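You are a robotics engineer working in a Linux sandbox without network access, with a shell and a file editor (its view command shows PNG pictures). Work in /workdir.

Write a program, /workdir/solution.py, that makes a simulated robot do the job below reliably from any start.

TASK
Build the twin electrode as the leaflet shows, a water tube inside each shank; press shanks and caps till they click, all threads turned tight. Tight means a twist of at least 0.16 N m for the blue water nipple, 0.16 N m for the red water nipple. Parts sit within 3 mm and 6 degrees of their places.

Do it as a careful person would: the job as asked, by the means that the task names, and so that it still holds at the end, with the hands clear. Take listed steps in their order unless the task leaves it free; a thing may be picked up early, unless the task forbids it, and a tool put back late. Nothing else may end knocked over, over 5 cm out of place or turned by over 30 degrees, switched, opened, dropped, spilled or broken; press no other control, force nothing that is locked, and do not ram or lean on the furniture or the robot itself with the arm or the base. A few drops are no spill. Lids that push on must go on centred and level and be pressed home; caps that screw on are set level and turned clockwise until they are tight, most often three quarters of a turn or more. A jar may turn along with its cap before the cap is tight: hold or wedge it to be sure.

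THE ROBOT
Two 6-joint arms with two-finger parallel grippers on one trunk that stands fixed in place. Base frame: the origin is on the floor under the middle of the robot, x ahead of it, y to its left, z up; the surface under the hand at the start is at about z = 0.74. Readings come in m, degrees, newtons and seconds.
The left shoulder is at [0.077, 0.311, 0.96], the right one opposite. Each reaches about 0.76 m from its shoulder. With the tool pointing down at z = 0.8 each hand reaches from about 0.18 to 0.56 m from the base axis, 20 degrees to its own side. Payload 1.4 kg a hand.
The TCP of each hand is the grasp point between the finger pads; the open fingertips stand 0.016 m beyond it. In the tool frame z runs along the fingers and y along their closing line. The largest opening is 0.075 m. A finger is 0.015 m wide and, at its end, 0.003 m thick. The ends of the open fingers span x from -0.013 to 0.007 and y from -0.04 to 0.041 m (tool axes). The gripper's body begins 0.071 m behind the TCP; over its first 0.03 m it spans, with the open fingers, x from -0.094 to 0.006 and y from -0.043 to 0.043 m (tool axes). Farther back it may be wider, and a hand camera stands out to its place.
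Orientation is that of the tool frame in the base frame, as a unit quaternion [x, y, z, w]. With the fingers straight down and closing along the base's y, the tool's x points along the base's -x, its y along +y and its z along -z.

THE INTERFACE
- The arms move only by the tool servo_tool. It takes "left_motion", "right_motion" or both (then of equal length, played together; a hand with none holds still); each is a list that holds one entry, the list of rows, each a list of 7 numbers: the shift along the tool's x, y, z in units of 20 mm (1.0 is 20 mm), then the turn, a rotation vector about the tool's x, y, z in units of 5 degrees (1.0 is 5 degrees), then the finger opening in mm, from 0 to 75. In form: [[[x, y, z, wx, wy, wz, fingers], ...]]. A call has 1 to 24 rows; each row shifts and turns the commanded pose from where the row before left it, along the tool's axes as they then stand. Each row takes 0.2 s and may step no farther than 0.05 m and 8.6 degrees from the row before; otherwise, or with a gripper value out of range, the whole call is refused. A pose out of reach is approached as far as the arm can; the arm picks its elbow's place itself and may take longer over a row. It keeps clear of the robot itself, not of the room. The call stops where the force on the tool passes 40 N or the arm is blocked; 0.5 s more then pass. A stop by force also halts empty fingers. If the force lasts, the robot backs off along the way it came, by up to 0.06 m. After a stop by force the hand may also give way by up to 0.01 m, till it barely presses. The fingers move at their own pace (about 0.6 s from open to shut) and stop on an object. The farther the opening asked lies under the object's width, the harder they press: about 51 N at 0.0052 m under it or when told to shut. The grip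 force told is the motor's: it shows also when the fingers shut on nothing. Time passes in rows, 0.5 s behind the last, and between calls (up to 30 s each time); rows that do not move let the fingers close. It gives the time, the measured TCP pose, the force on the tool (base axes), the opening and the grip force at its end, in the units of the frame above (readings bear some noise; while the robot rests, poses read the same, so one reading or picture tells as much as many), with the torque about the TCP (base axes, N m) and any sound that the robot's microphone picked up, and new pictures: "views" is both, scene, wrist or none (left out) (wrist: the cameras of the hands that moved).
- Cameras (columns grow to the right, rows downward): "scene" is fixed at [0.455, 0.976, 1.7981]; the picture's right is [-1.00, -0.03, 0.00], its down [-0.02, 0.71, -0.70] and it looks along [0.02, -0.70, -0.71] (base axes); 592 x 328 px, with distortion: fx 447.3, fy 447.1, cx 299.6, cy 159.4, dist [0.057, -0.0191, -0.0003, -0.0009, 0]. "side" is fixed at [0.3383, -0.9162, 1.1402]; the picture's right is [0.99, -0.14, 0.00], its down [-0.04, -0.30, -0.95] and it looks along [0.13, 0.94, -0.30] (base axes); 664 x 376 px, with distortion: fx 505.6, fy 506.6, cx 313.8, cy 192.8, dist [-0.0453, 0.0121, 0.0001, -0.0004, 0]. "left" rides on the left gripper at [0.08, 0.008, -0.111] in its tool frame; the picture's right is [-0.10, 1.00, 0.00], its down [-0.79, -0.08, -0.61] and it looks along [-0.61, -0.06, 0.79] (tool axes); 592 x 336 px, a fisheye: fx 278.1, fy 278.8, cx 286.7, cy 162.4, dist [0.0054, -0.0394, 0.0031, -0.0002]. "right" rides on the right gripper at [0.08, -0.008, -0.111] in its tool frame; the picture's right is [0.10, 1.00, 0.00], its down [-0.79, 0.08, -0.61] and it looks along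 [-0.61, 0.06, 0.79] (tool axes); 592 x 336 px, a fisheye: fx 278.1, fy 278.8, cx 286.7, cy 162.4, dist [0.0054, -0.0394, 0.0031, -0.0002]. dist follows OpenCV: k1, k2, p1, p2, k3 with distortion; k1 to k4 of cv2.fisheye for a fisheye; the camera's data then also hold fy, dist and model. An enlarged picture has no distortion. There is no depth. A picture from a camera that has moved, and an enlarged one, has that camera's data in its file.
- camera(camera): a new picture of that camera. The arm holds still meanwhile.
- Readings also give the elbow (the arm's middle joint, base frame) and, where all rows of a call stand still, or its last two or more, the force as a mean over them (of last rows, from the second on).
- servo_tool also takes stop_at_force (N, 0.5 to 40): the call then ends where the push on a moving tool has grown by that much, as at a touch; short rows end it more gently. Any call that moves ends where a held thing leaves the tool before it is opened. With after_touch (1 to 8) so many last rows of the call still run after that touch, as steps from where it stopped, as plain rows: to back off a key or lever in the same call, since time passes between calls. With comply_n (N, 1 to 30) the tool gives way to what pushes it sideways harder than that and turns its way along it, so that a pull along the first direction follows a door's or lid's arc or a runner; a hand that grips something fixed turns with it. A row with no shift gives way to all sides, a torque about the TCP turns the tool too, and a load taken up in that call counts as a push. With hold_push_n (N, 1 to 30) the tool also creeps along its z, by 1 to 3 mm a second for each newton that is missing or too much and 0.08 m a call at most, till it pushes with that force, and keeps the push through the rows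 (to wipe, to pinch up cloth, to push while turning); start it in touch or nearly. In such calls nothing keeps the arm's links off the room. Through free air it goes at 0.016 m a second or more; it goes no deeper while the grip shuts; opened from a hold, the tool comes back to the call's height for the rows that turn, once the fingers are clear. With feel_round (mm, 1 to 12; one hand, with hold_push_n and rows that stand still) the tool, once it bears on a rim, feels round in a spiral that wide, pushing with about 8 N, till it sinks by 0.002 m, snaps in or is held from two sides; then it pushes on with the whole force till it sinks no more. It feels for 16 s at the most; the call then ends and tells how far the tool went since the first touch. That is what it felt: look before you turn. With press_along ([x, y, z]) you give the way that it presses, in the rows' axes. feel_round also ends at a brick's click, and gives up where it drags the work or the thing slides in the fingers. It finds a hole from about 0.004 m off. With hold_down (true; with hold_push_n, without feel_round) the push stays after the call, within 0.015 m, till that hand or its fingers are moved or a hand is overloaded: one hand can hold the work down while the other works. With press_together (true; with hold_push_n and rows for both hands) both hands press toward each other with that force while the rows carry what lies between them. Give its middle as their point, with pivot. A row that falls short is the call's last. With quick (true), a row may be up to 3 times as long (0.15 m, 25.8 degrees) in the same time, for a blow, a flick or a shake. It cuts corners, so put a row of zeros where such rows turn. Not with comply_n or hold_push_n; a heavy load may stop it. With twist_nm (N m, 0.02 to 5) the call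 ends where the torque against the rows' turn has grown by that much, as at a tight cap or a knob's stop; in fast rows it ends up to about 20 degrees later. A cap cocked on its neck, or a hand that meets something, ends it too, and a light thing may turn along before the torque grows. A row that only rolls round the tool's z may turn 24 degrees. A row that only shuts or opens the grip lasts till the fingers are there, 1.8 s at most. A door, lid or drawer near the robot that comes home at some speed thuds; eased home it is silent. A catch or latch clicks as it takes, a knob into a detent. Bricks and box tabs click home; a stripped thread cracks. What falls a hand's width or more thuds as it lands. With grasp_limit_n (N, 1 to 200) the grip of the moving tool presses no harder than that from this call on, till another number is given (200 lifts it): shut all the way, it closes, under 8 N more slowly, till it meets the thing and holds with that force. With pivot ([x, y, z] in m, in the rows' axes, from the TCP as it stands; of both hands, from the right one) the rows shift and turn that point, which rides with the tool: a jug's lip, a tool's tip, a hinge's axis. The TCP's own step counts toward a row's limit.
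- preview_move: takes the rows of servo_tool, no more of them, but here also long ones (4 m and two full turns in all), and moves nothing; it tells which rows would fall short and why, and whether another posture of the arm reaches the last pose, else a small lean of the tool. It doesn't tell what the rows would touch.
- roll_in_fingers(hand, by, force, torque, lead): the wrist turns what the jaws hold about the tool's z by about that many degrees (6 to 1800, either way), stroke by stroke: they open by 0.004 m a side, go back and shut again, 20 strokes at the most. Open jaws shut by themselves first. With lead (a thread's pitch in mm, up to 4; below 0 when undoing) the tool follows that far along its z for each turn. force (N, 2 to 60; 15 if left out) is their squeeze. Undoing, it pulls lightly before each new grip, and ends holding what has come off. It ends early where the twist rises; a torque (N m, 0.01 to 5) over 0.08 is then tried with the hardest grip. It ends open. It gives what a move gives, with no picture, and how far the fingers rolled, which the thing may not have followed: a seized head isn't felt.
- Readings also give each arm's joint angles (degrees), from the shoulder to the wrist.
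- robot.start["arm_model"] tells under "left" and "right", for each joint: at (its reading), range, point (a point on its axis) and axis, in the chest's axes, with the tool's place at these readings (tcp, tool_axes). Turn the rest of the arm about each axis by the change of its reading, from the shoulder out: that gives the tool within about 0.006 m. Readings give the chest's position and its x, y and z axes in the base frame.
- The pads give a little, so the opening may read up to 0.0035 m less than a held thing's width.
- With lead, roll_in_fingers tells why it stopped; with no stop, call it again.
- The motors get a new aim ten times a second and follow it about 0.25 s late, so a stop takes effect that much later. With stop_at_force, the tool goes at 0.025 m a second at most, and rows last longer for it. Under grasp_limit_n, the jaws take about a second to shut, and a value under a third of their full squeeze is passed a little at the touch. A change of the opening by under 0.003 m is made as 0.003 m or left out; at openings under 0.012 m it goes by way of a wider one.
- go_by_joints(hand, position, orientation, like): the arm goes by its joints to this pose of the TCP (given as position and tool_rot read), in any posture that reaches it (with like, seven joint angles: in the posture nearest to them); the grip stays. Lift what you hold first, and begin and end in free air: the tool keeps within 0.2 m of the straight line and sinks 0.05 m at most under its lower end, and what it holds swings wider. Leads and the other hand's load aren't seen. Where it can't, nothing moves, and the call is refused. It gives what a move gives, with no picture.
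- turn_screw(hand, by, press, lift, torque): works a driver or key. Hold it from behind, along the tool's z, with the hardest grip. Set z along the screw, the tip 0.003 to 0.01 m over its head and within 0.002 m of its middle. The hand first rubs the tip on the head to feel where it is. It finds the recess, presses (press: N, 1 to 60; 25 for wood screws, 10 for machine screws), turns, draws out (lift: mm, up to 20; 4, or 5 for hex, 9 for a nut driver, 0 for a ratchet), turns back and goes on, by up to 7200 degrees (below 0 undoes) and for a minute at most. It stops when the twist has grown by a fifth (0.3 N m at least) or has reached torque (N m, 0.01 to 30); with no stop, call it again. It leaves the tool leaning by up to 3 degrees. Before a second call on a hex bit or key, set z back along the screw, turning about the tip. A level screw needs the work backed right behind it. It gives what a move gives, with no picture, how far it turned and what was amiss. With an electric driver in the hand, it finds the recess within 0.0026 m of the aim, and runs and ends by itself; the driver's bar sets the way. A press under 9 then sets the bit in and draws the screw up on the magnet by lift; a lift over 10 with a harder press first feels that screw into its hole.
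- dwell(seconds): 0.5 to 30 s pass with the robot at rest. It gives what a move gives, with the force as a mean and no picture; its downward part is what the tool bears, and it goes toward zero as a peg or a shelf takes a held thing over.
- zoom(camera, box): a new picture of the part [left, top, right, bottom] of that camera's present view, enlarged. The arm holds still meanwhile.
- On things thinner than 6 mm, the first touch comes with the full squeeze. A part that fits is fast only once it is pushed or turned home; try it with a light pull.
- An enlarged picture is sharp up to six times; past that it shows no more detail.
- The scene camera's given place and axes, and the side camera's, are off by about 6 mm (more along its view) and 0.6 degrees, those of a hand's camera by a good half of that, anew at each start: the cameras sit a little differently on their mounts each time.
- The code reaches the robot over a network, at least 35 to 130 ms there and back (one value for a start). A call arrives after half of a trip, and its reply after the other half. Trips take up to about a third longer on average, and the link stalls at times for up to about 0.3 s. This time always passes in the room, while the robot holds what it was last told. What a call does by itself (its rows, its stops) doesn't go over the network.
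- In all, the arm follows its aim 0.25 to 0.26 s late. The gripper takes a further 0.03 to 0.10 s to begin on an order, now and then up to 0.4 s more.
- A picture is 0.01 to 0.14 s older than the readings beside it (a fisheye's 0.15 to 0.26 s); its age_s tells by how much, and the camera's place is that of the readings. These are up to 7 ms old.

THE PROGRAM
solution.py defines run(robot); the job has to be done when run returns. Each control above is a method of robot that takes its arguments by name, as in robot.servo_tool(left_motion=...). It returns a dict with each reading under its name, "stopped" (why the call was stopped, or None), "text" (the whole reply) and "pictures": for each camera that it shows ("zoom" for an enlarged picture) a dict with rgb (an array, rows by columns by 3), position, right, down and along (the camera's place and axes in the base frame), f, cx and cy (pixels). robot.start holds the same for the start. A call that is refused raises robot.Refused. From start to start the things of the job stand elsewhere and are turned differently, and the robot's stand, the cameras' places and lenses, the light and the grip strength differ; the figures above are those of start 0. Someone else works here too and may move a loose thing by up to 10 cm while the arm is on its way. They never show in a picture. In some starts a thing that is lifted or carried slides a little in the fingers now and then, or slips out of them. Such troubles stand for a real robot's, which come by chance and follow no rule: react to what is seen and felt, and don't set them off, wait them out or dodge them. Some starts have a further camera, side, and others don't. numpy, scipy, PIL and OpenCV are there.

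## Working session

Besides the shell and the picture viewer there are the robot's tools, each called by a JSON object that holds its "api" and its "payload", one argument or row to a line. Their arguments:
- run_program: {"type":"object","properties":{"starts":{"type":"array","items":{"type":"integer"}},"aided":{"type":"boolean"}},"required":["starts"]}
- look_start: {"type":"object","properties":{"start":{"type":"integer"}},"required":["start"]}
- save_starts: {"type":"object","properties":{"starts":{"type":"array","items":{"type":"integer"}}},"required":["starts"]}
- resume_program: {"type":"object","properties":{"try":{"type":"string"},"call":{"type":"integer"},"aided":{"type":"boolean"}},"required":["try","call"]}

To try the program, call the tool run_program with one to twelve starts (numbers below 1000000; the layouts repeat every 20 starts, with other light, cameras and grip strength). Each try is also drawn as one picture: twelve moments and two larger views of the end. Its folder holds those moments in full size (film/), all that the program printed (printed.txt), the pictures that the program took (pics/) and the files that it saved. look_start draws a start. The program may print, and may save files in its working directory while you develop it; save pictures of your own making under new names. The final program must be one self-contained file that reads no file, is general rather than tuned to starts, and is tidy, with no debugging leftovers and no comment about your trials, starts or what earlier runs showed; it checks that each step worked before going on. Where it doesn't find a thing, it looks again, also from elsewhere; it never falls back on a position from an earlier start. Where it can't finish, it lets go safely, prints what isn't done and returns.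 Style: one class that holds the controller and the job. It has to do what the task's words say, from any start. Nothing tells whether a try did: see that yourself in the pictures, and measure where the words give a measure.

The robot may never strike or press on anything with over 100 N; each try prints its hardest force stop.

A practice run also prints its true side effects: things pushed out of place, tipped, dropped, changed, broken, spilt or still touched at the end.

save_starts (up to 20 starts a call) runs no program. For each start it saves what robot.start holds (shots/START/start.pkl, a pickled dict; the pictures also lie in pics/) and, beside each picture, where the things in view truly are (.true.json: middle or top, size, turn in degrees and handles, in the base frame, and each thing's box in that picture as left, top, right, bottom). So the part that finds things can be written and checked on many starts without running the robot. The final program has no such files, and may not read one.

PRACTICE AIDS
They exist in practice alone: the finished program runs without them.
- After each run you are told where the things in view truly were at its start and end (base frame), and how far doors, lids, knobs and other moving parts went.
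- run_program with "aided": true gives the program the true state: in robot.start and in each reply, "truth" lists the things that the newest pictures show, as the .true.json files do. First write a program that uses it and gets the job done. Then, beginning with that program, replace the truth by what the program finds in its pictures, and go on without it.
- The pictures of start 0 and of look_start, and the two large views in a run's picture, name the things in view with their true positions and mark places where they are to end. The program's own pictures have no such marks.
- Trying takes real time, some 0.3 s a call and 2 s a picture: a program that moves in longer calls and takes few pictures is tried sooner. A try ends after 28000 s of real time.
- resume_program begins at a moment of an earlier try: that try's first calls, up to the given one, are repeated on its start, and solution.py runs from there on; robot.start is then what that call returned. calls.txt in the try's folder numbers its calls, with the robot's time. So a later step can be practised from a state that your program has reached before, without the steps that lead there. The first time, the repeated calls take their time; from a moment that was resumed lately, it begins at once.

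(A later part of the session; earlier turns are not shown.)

```bash
cd /workdir; wc -l src/*.py; cat src/50_handle.py
```

```text
   152 src/00_head.py
   121 src/05_shapes.py
   277 src/10_motion.py
   229 src/20_see.py
   158 src/25_calibrate.py
   151 src/30_find.py
   204 src/35_locate.py
   260 src/40_plan.py
   390 src/50_handle.py
   143 src/60_job.py
     4 src/90_run.py
  2089 total

    # ------------------------------------------------------------------ taking and laying down

    def still_there(self, part, view):
        """Fits a loose part to a close view. If it fits badly, the hand may be higher or lower than it is read."""
        before, fits = part.pose, []
        for rise, cost in ((0.5, 0), (2.5, 0.12)):
            part.pose = before
            share = self.fit_resting(part, [view], 8, rise)[0]
            fits.append((share - cost - 0.012 * np.linalg.norm(part.moved[:3]), part.pose))
            if share > 0.7:
                break
        merit, part.pose = max(fits, key=lambda fit: fit[0])
        return merit > 0.37

    def approach(self, part, hold):
        """Brings the fingers to a loose part, after a last look at it. Returns the tool pose to which they went."""
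        arm, before = hold.arm, part.pose
        arm.opening = hold.opening
        self.travel(arm, hold.tool @ pose((0, 0, -APPROACH)))
        self.grip(arm, hold.opening)
        view = self.look(arm.name, apply(part.pose, part.shape.centre), part.shape.radius + 22)
        in_view = self.shown(view, apply(part.pose, part.shape.skin)).mean() > 0.6
        if in_view and not self.still_there(part, view):
            raise RuntimeError(f'the {part.name} is not where it was seen')
        point = (0, 0, apply(inverse(before), hold.tool[:3, 3])[2])
        tool = pose(apply(part.pose, point) - apply(before, point)) @ hold.tool
        self.close_in(arm, tool)
        return tool

    def shove(self, part, push):
        """Sets the shut fingers down beside a part and shifts it along the table."""
        arm, tool = push.arm, self.approach(part, push)
        self.forget(part)
        part.pose = push.place
        self.note_find(part, part.pose, 0.3)
        back = push.way - 8 * unit(push.way)
        for shift in (-STEP_UP, push.way - STEP_UP, back - STEP_UP, back):
            self.glide(arm, pose(shift) @ tool, 3)
        self.glide(arm, arm.pose @ pose((0, 0, -APPROACH)), 8)

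    def drag(self, arm, part):
        """Slides a part that is gripped too weakly for lifting along the table, to where it is easier to grip."""
        room, tool = self.obstacles(arm, [part]), pose((0, 0, 2)) @ arm.pose

        def cost(way):
            gap = min(self.clearance(room, pose(share * way + (0, 0, 8)) @ tool, part.width + 14, part)
                      for share in (0.3, 0.6, 1))
            place, end = pose(way) @ part.pose, pose(way) @ tool
            return 100 * (gap < 5) + self.awkwardness(room, part, place) + self.strain(arm, end)

        self.glide(arm, pose(min(turned((0, 0), (0, 35), (0, 70), sides=24), key=cost)) @ tool, 3)
        self.note_find(part, part.pose, 0.3)
        self.let_go(arm, 14)

    def take(self, part, hold):
        """Grips a loose part and lifts it clear. If the grip does not serve to set it in, it is put elsewhere."""
        arm = hold.arm
        self.approach(part, hold)
        self.close_on(arm, part, 30)
        self.forget(part)
        if arm.width < 0.65 * part.width or part.length > 60 and arm.width > part.width + 9:
            return self.drag(arm, part)
        lift = 15 if part.tilts else 26
        part.state, part.tilts, part.fallen = 'held', part.tilts + part.fallen, ()
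        self.glide(arm, pose((0, 0, lift)) @ arm.pose, 5)
        if not (hold.direct and self.gripping_well(arm, part)):
            self.lay_down(arm, part)

    def close_in(self, arm, tool):
        """Takes the open fingers the last of the way, along their axis."""
        self.settle_free(arm, tool @ pose((0, 0, -14)))
        self.glide(arm, tool, 4)
        if np.linalg.norm((tool - arm.pose)[:3, 3]) > 2.5:
            self.settle(arm, tool, 2, 2)

    def close_on(self, arm, part, force):
        """Shuts the fingers on a part, which may shift as they do, and reckons how it then lies in the hand."""
        arm.opening = 0
        if self.send(arm, [arm.aim] * 2, grasp_limit_n=force):
            self.grip(arm, 0)
        if not self.gripping(arm, part):
            raise RuntimeError(f'the fingers missed the {part.name}')
        part.in_hand, arm.load = self.squared(arm.pose, part), part

    @staticmethod
    def gripping(arm, part):
        return arm.opening == 0 and arm.width > part.width * 0.45

    def gripping_well(self, arm, part):
        """Whether the fingers have shut on the place that is meant for them."""
        return self.gripping(arm, part) and -4.5 < arm.width - part.width < 2.5

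    def let_go(self, arm, play=10):
        """Opens the fingers a little and draws them back."""
        part, arm.load = arm.load, None
        self.grip(arm, max(arm.width, part.width if part else 0) + play)
        self.glide(arm, arm.pose @ pose((0, 0, -APPROACH)), 8)

    def lay_down(self, arm, part):
        """Puts the held part on the table, at a place from which it can well be taken again."""
        tool = self.better_place(arm, part, part.in_hand, {})
        if tool is None:
            raise RuntimeError(f'there is no place to lay down the {part.name}')
        self.travel(arm, pose((0, 0, 20)) @ tool)
        self.settle(arm, pose((0, 0, 6)) @ tool, 1.5, 2)
        self.glide(arm, pose((0, 0, -2)) @ tool, 2)
        part.state, part.moves = 'loose', part.moves + 1
        self.note_find(part, part.pose, 0.3)
        self.let_go(arm, 14)

    # ------------------------------------------------------------------ setting in

    def plumb(self, part, height=None):
        """A part's pose set upright over its hole, at a height or at its present one, and with its present turn."""
        place = self.upright(part, part.pose[2, 3] if height is None else height)[:3, 3]
        return pose(place, (0, 0, bearing(part.pose[:3, 0])))

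    def base_of(self, part):
        """The mounted part that a part goes onto, or None if it goes into the holder."""
        kind = {'dust cap': 'nipple', 'shank': 'tube', 'sleeve': 'shank', 'cap': 'shank'}.get(part.kind)
        return next((other for other in self.parts if other.kind == kind and other.hole == part.hole), None)

    def watch(self, arm, watcher):
        """Posts the other hand where it sees an arm's work. Returns the cameras that are to watch."""
        other, cameras = self.other(arm), [arm.name]
        if watcher.tool is not None:
            other.opening = 75.0
            self.travel(other, watcher.tool)
            self.grip(other, 75)
            cameras.append(other.name)
        return cameras + [name for name in self.cameras if name not in HANDS and watcher.cost > 10]

    def fixtures(self, part):
        """The things that stand fast while a part is worked on."""
        return [self.holder] + [other for other in self.parts
                                if other.state == 'home' and other.kind != 'tube' and other is not part]

    def views_of(self, part, cameras, steer=True):
        """Pictures of a part over its hole. The holder in them shows where the cameras and their hands truly are.

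        With steer, the hands go by that from now on.
        """
        above, spot = max(0, part.pose[2, 3] - HOLDER_TOP), part.pose[:3, 3]
        middle = apply(part.pose, (0, 0, part.length / 4)) - (0, 0, 0.3 * above)
        views = [self.look(name, middle, 62 + 0.25 * above) for name in cameras]
        for view in views:
            share = self.best_fit([self.loosen(view, 2.5, 0.7)], [view], self.fixtures(part), 7)[0]
            if share > 0.5 and view.camera in HANDS:
                shift = apply(view.pose @ inverse(view.guess), spot) - spot
                self.arms[view.camera].bias += shift * steer
                for hand in [each.hands[HANDS.index(view.camera)] for each in views]:
                    hand.pose = pose(shift) @ hand.pose
        self.read(self.reply)
        return views

    def measure(self, part, views, reach, play=1.5):
        """Fits a part, what it goes onto and the holder to views from several sides. Returns how well the part fits.

        play is how far the part may be to the side of where it is thought to be.
        """
        views, base = [Record(**vars(view)) for view in views], self.base_of(part)
        tubes = [base] if base and base.kind == 'tube' else []
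        loose = [self.loosen(part, (play, play, 2), (2.5 * play, 2.5 * play, part.spin)), *views]
        loose += [self.loosen(tube, 0.5, (1, 1, 0.01)) for tube in tubes]
        telling = [len(self.edges(view, part)[0]) >= 8 for view in views]
        shares = self.best_fit(loose, views, [part, *tubes, *self.fixtures(part)], reach)
        return np.sort(shares[telling])[-2:].mean() if any(telling) else 0.0

    def search_fingers(self, arm, part, views):
        """Looks for a part at all places to which it may have slid or turned between the fingers."""
        options = []
        for x, z, turn in itertools.product(range(-12, 13, 6), range(-12, 13, 6), range(-30, 31, 15)):
            part.pose = arm.pose @ about((0, 0, part.depth), (x, 0, z), (0, turn, 0)) @ part.in_hand
            shares = self.refine([self.loosen(part, 2.5, (6, 6, part.spin))], views, [part], (14, 8, 4, 2))[:, 0]
            options.append(((shares - 0.3) @ [len(self.edges(view, part)[0]) ** 0.5 for view in views], part.pose))
        part.pose = max(options, key=lambda option: option[0])[1]

    def search_lean(self, arm, part, views):
        """Tries how far a stubby part may have swung between the fingers. Only a view from their side shows that."""
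        start, centre, across = part.pose, apply(part.pose, part.shape.centre), arm.pose[:3, 1]
        weights = 0.3 + np.abs([unit(view.pose[:3, 3] - centre) @ across for view in views])
        best, found = 0.8, start
        for lean in range(-32, 33, 8) if weights.max() > 0.8 else ():
            part.pose = about(centre, turn=across * lean) @ start
            shares = self.refine([self.loosen(part, 2, (4, 4, part.spin))], views, [part], (10, 6, 4, 3, 2, 1.5))[:, 0]
            merit = np.average(shares, weights=weights) - np.linalg.norm(turn_of(part.pose @ inverse(start))) / 300
            best, found = (merit, part.pose) if merit > best else (best, found)
        part.pose = about(centre, turn=np.cross(across, found[:3, 2]) * (found[:3, 2] @ across) / RAD) @ found

    def measure_held(self, arm, part, cameras, reach):
        """Learns how a part truly lies in the hand."""
        if not self.gripping(arm, part):
            raise RuntimeError(f'the {part.name} slipped out')
        views = self.views_of(part, cameras)
        fits = [(self.measure(part, views, reach), part.pose)]
        if fits[0][0] < 0.62:
            self.search_fingers(arm, part, views)
            fits.append((self.measure(part, views, 2) - 0.05, part.pose))
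        share, part.pose = max(fits, key=lambda fit: fit[0])
        if share > 0.48:
            if 'cap' in part.kind:
                self.search_lean(arm, part, views)
            part.in_hand = inverse(arm.pose) @ part.pose
        part.pose = arm.pose @ part.in_hand
        if share <= 0.48:
            raise RuntimeError(f'the {part.name} is not made out in the hand')

    def standing_height(self, part, cameras, height):
        """How far a part, expected at a height, stands above its seat; infinity if it is not seen in its place."""
        part.pose = self.plumb(part, height)
        share = self.measure(part, self.views_of(part, cameras, False), 6, 0.3 if len(cameras) == 1 else 1.0)
        if share > 0.48 and part.seat - 2.5 < part.pose[2, 3] < part.rest + 5:
            return part.pose[2, 3] - part.seat
        part.pose = self.plumb(part, height)
        return math.inf

    def off_centre(self, part, gate):
        """How far a part's axis misses, at a height, the middle of what it has to pass there."""
        base = self.base_of(part)
        middle = apply(base.pose, (0, 0, base.length)) if gate > HOLDER_TOP else self.upright(part, gate)[:3, 3]
        foot, axis = part.pose[:3, 3], part.pose[:3, 2]
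        return (foot + axis * (gate - foot[2]) / axis[2] - middle) * (1, 1, 0)

    def bring_over(self, arm, part):
        """Holds a part over its place and measures it there. Returns its turn and the cameras that watch."""
        for _ in range(3):
            setting = self.setting(arm, part, part.in_hand, True)
            if setting.cost == math.inf:
                break
            hover = self.upright(part, self.hover(part)) @ pose(turn=(0, 0, setting.turn)) @ inverse(part.in_hand)
            self.travel(arm, hover)
            self.settle(arm, hover, 2, 3)
            cameras, planned = self.watch(arm, setting.watcher), part.in_hand
            self.measure_held(arm, part, cameras, 8)
            slid, gripped = inverse(planned) @ part.in_hand, (0, 0, part.hold)
            if np.linalg.norm(apply(slid, gripped) - gripped) < 6 and slid[2, 2] > math.cos(6 * RAD):
                return setting.turn, cameras
        raise RuntimeError(f'the {part.name} can not be set in as it is held')

    def set_in(self, arm, part):
        """Lowers the held part into its place, watched by both hands' cameras. Returns the cameras that watch."""
        def tool_for(height, gate):
            offset = part.pose[:3, 3] - self.off_centre(part, gate) - part.pose[:3, 2] * (part.pose[2, 3] - gate)
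            return pose((*offset[:2], height), turn_of(self.holder.pose) + (0, 0, turn)) @ inverse(part.in_hand)

        def aim_at(gate):
            for _ in range(3):
                self.settle(arm, tool_for(gate + 3.5, gate), 0.7, 4)
                expected = part.pose[:3, 3]
                self.measure_held(arm, part, cameras, 2)
                if expected[2] > gate + 8.5:
                    raise RuntimeError(f'something holds up the {part.name}')
                if np.linalg.norm(part.pose[:3, 3] - expected) < 0.8:
                    return

        def enters(gate):
            inside = gate - min(2, 0.4 * (gate - part.rest))
            for attempt in range(5):
                if attempt and np.linalg.norm(self.off_centre(part, gate)) > 1:
                    self.glide(arm, tool_for(gate + 3.5, gate))
                self.settle(arm, tool_for(max(gate - 4.5 - attempt / 2, part.rest - 1.5), gate), tries=1, blocked=True)
                if part.pose[2, 3] < inside - 0.2:
                    break
            self.measure_held(arm, part, cameras, 3)
            return part.pose[2, 3] < inside and np.linalg.norm(self.off_centre(part, gate)) < 3

        turn, cameras = self.bring_over(arm, part)
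        for gate in part.gates:
            for _ in range(5):
                aim_at(gate)
                if enters(gate):
                    break
            else:
                raise RuntimeError(f'the {part.name} does not go in')
        self.settle(arm, tool_for(part.release - 1.5, part.gates[-1]), tries=2, blocked=True)
        return cameras

    def come_to(self, arm, part, tool, opening):
        """Brings the open fingers round a part that stands in its place, after a look at the holder."""
        arm.opening = opening
        self.travel(arm, tool @ pose((0, 0, -APPROACH)))
        self.grip(arm, opening)
        self.views_of(part, [arm.name])
        self.close_in(arm, tool)

    def best_regrip(self, part):
        """The hold of a part that stands in its place with the fingers as upright as the reach allows."""
        place = self.plumb(part)
        holds = [hold for arm in self.arms.values() for hold in self.square_holds(arm, part, place)]
        for hold in holds:
            leans = [hold.tool @ pose(turn=(0, lean, 0)) for lean in (-5, 5)]
            hold.cost += ((hold.tilt - 10) / 12) ** 2 + self.strain(hold.arm, pose((0, 0, -30)) @ hold.tool, *leans) / 2
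        return self.best_hold(part, place, holds)

    def regrip(self, part):
        """Takes a part that stands in its place, to press it. Returns the arm and the cameras that watch."""
        place, hold = self.plumb(part), self.best_regrip(part)
        if hold.total == math.inf:
            raise RuntimeError(f'the {part.name} can not be gripped in its place')
        arm = hold.arm
        self.come_to(arm, part, hold.tool, hold.opening)
        self.settle(arm, hold.tool, 0.7, 3)
        self.grip(arm, 0, grasp_limit_n=30)
        if not self.gripping_well(arm, part):
            raise RuntimeError(f'the fingers missed the {part.name}')
        part.in_hand, arm.load = inverse(arm.pose) @ place, part
        return arm, self.watch(arm, self.watching(arm, part, [arm.pose @ pose((0, 0, -APPROACH))], [(arm.pose, place)]))

    def press(self, arm, part, force):
        """Sets the held part upright, pushes it straight down with a force and eases off."""
        tool = self.plumb(part) @ inverse(part.in_hand)
        self.settle(arm, tool, 0.8, 2, blocked=True)
        self.send(arm, [self.aim_for(arm, tool, push) for push in np.linspace(0, force, 16)])
        self.relax(arm)

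    def seated(self, part):
        """Whether a part, as it was last measured, is on its seat and nothing has been heard to come loose."""
        return abs(part.pose[2, 3] - part.seat) < {None: 1.4, 'snap': 2.3, 'pop': 0}[self.sound]

    def press_home(self, arm, part, cameras):
        """Presses the held part, harder each time, till it has clicked and sits on its seat."""
        self.grip(arm, 0, grasp_limit_n=200)
        self.measure_held(arm, part, cameras, 3)
        for force in (21, 26, 30):
            if part.pose[2, 3] > part.seat + 3:
                self.sound = None
            self.press(arm, part, force)
            self.measure_held(arm, part, cameras, 5)
            if self.seated(part) and (self.sound or force > 21):
                return
            if np.linalg.norm(self.off_centre(part, part.pose[2, 3] + 4)) > 4:
                break
        raise RuntimeError(f'the {part.name} does not go home')

    def stroke_for(self, part):
        """The arm and the longest run of tool poses with which a nipple can be turned clockwise."""
        best, headings = Record(merit=0), np.arange(180, -180, -7.5)
        for arm, tilt in itertools.product(self.arms.values(), (10, 18, 26, 34, 42, 50)):
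            turns = euler('ZY', headings + self.outward(arm, part.pose[:3, 3]), [180 - tilt])
            height = HOLDER_TOP + 3 + 6 * math.cos(tilt * RAD) + 8.2 * math.sin(tilt * RAD)
            tools = pose(self.upright(part, height)[:3, 3]) @ turns @ pose((PAD, 0, -part.depth))
            room = self.obstacles(arm, [part])
            slacks = np.minimum(self.slack(arm, tools), self.slack(arm, tools @ pose((0, 0, -APPROACH))) + 3)
            free = [slack > 6 and self.clearance(room, pose((0, 0, 2)) @ tool, part.width + 10) > 4
                    for slack, tool in zip(slacks, tools)]
            for usable, run in itertools.groupby(range(len(free)), free.__getitem__):
                run = list(run)[:22]
                if usable and len(run) * (70 - tilt) > best.merit:
                    best = Record(merit=len(run) * (70 - tilt), arm=arm, tools=tools[run])
        if not best.merit:
            raise RuntimeError(f'there is no room to turn the {part.name}')
        return best.arm, best.tools

    def stroke(self, arm, part, tools, force, push, pauses):
        """Turns a nipple through some tool poses and comes back open. Returns the most twist at a pause, in N m."""
        arm.trim = arm.trim / 2
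        self.settle(arm, tools[0], 1.5, 2)
        self.grip(arm, 0, grasp_limit_n=force)
        if not self.gripping_well(arm, part):
            raise RuntimeError(f'the fingers missed the {part.name}')
        back, twists = [self.aim_for(arm, tool) for tool in tools[::-1]], []
        for run in np.array_split([self.aim_for(arm, tool, push) for tool in tools[1:-1]] + back[:1], pauses):
            stop = self.send(arm, [*run, run[-1]])
            twists.append(arm.moment[2])
            if stop:
                break
        self.relax(arm)
        self.grip(arm, part.width + 10)
        reached = np.argmax([np.trace(inverse(aim) @ arm.aim) for aim in back])
        self.move(arm, self.between(arm.aim, back[reached], 10) + back[reached + 1:])
        return max(twists)

    def screw(self, part):
        """Turns a nipple down with a light grip, then on with a hard one until it twice withstands a firm twist."""
        arm, tools = self.stroke_for(part)
        self.rest(self.other(arm))
        self.come_to(arm, part, tools[0], part.width + 10)
        heights, twists = [], []
        while not heights or heights[-1] > (1.5 if twist > 0.14 else 0.3):
            if len(heights) * len(tools) > 450 or heights[-3:] == [math.inf] * 3:
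                raise RuntimeError(f'the {part.name} does not go down')
            twist = self.stroke(arm, part, tools, 20, 3, 1)
            heights.append(self.standing_height(part, [arm.name], part.pose[2, 3]))
        while sum(twist > (0.27 if len(twists) < 8 else 0.2) for twist in twists[-3:]) < 2:
            if len(twists) > 14:
                raise RuntimeError(f'the {part.name} does not get tight')
            twists.append(self.stroke(arm, part, tools[:7], 30 + 4 * len(twists), 0, len(tools[1:7])))
        self.let_go(arm)
        return [arm.name]
```

```bash
cd /workdir; cat src/60_job.py src/90_run.py; cat dev/ed.py; cat dev/build.py
```

```text
    # ------------------------------------------------------------------ the job

    def survey(self):
        """Learns where the arms, the cameras and all things truly are."""
        for arm in self.arms.values():
            self.rest(arm)
        self.find_holder()
        for arm in self.arms.values():
            self.calibrate_arm(arm)
        for name in self.cameras:
            if name not in HANDS:
                self.sight_holder(name, 45)
        self.find_leaflet(self.look('scene', self.holder.pose[:3, 3], 1000))
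        if self.leaflet.pose is None:
            self.find_leaflet(self.near_view(apply(self.holder.pose, [(120, 0, 0)]), 260))
            for arm in self.arms.values():
                self.rest(arm)
        self.mark_unseen()
        for x, y in itertools.product((-160, 110), (-390, -130, 130, 390)):
            self.learn(self.look('scene', apply(self.holder.pose, (x, y, 0)), 150))
        self.seek(self.blocks + self.parts, 18)

    def stands(self, part):
        """Looks, from up to three sides, whether a part stands in its place."""
        height, views = np.clip(part.pose[2, 3], part.seat, part.rest), []
        part.pose = self.plumb(part, height)
        points = apply(part.pose, ring(part.width / 2 + 5, part.hold, sides=8))
        for height in (height, part.rest, part.seat):
            arm = self.watch_by_hand(points, 60, views, part, (50, 62, 74))
            camera = arm.name if arm else 'scene'
            views.append(Record(pose=self.camera_pose(camera)))
            if self.standing_height(part, [camera], height) < math.inf:
                return True
        return False

    def advance(self, part):
        """Takes the next step with a part, which is loose, held, set in its place or home."""
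        if part.state == 'loose':
            self.pick(part)
        elif part.state == 'held':
            self.place(next(arm for arm in self.arms.values() if arm.load is part), part)
        elif part.kind == 'nipple':
            self.confirm(part, self.screw(part))
        elif self.seated(part) and (part.rest == part.seat or self.sound == 'snap'):
            part.state, part.pose = 'home', self.plumb(part, part.seat)
        else:
            arm, cameras = self.regrip(part)
            self.fasten(arm, part, cameras)

    def pick(self, part):
        """Takes a loose part, or pushes it if it can not be gripped where it lies."""
        self.locate(part)
        hold = self.plan(part)
        if hold.total < math.inf:
            self.take(part, hold)
        else:
            self.shove(part, self.best_push(part))

    def place(self, arm, part):
        """Sets in the held part. A cap that is held steeply enough is pressed home at once."""
        cameras = self.set_in(arm, part)
        part.state = 'set'
        if -arm.pose[2, 2] > {'dust cap': 0.5, 'cap': 0.8}.get(part.kind, 1):
            return self.fasten(arm, part, cameras)
        self.let_go(arm)
        if part.rest == part.seat:
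            self.confirm(part, cameras)
        elif self.standing_height(part, cameras, part.rest) == math.inf:
            raise RuntimeError(f'the {part.name} does not stand in its place')

    def fasten(self, arm, part, cameras):
        """Presses the held part home, lets go of it and checks it."""
        self.press_home(arm, part, cameras)
        self.let_go(arm)
        self.confirm(part, cameras)

    def confirm(self, part, cameras):
        """Makes sure that a part, now let go, sits on its seat and that nothing has come loose."""
        if self.standing_height(part, cameras, part.seat) == math.inf or not self.seated(part):
            raise RuntimeError(f'the {part.name} is not on its seat')
        part.state, part.pose = 'home', part.pose if part.kind == 'tube' else self.plumb(part, part.seat)

    def recover(self, part, again):
        """Frees the hands after a mishap and finds out what became of a part; again tells that it is not the first."""
        for arm in [arm for arm in self.arms.values() if arm.opening == 0]:
            self.relax(arm)
            if part.state == 'held' and arm.load and self.gripping(arm, part):
                if np.linalg.norm(self.off_centre(part, part.gates[0])) < 15:
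                    self.glide(arm, pose((0, 0, max(0, self.hover(part) - part.pose[2, 3]))) @ arm.pose, 5)
                return self.lay_down(arm, part) if again else None
            self.let_go(arm)
        if part.state != 'loose':
            lost_at, part.state = part.pose[:3, 3], 'set'
            if not self.stands(part):
                part.state, part.pose = 'loose', None
                self.mark_unseen(lost_at * (1, 1, 0))
                self.seek([part], 20)

    def mount(self, part):
        """Brings a part home, and starts over from where things stand if something goes wrong."""
        mishaps, clear, self.sound = [], True, None
        for _ in range(24):
            try:
                if not clear:
                    self.recover(part, mishaps[-2:] == ['held', 'held'])
                clear = True
                self.advance(part)
            except self.troubles as mishap:
                print(f'Trying again: {mishap}')
                mishaps.append(part.state)
                clear = False
            if part.state == 'home':
                return
            if len(mishaps) > 7:
                break
        raise RuntimeError(f'the {part.name} could not be mounted')

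    def withdraw(self):
        """Lays down what a hand still holds and takes both hands clear."""
        for arm in self.arms.values():
            for step in ('lay down', 'open', 'rest'):
                try:
                    if step == 'lay down' and arm.load and arm.load.state == 'held' and self.gripping(arm, arm.load):
                        self.recover(arm.load, True)
                    elif step == 'open' and arm.opening == 0:
                        self.let_go(arm)
                    elif step == 'rest':
                        self.rest(arm)
                except self.troubles as mishap:
                    print(f'While withdrawing: {mishap}')

    def build(self):
        """Does the whole job and tells what came of it."""
        try:
            self.survey()
            for part in self.parts:
                self.mount(part)
        except self.troubles as mishap:
            print(f'Stopped: {mishap}')
        self.withdraw()
        missing = [part.name for part in self.parts if part.state != 'home']
        print('Not done: ' + ', '.join(missing) if missing else 'The twin electrode is built.')


def run(robot):
    TwinElectrode(robot).build()
import re,os
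def path(f): return '/workdir/'+f if os.path.exists('/workdir/'+f) else '/workdir/src/'+f+'.py'
def sub(f,a,b):
    f=path(f); s=open(f).read(); assert s.count(a)==1,(f,a[:60],s.count(a)); open(f,'w').write(s.replace(a,b))
def method(f,name,new):
    """replace a whole method (with its decorator)"""
    f=path(f); s=open(f).read(); m=re.search(r'(    @staticmethod\n)?    def %s\(.*?(?=\n    (def |@|# ---)|\Z)'%name,s,re.S); assert m,name
    open(f,'w').write(s[:m.start()]+(new.strip('\n')+'\n' if new.strip() else '')+s[m.end()+(0 if new.strip() else 1):]+('\n' if m.end()==len(s) else ''))
"""python3 dev/build.py [tail]  -> solution.py (with a dev tail) or the final text"""
import sys,glob
def text(tail=None):
    s=''.join(open(f).read() for f in sorted(glob.glob('/workdir/src/*.py')))
    if tail: s+='\n\n'+open('/workdir/dev/debug.py').read()+'\n\n'+open(f'/workdir/dev/tail_{tail}.py').read()
    return s
if __name__=='__main__':
    s=text(sys.argv[1] if len(sys.argv)>1 else None); compile(s,'solution.py','exec'); open('/workdir/solution.py','w').write(s); print(len(s.splitlines()),'lines')
```

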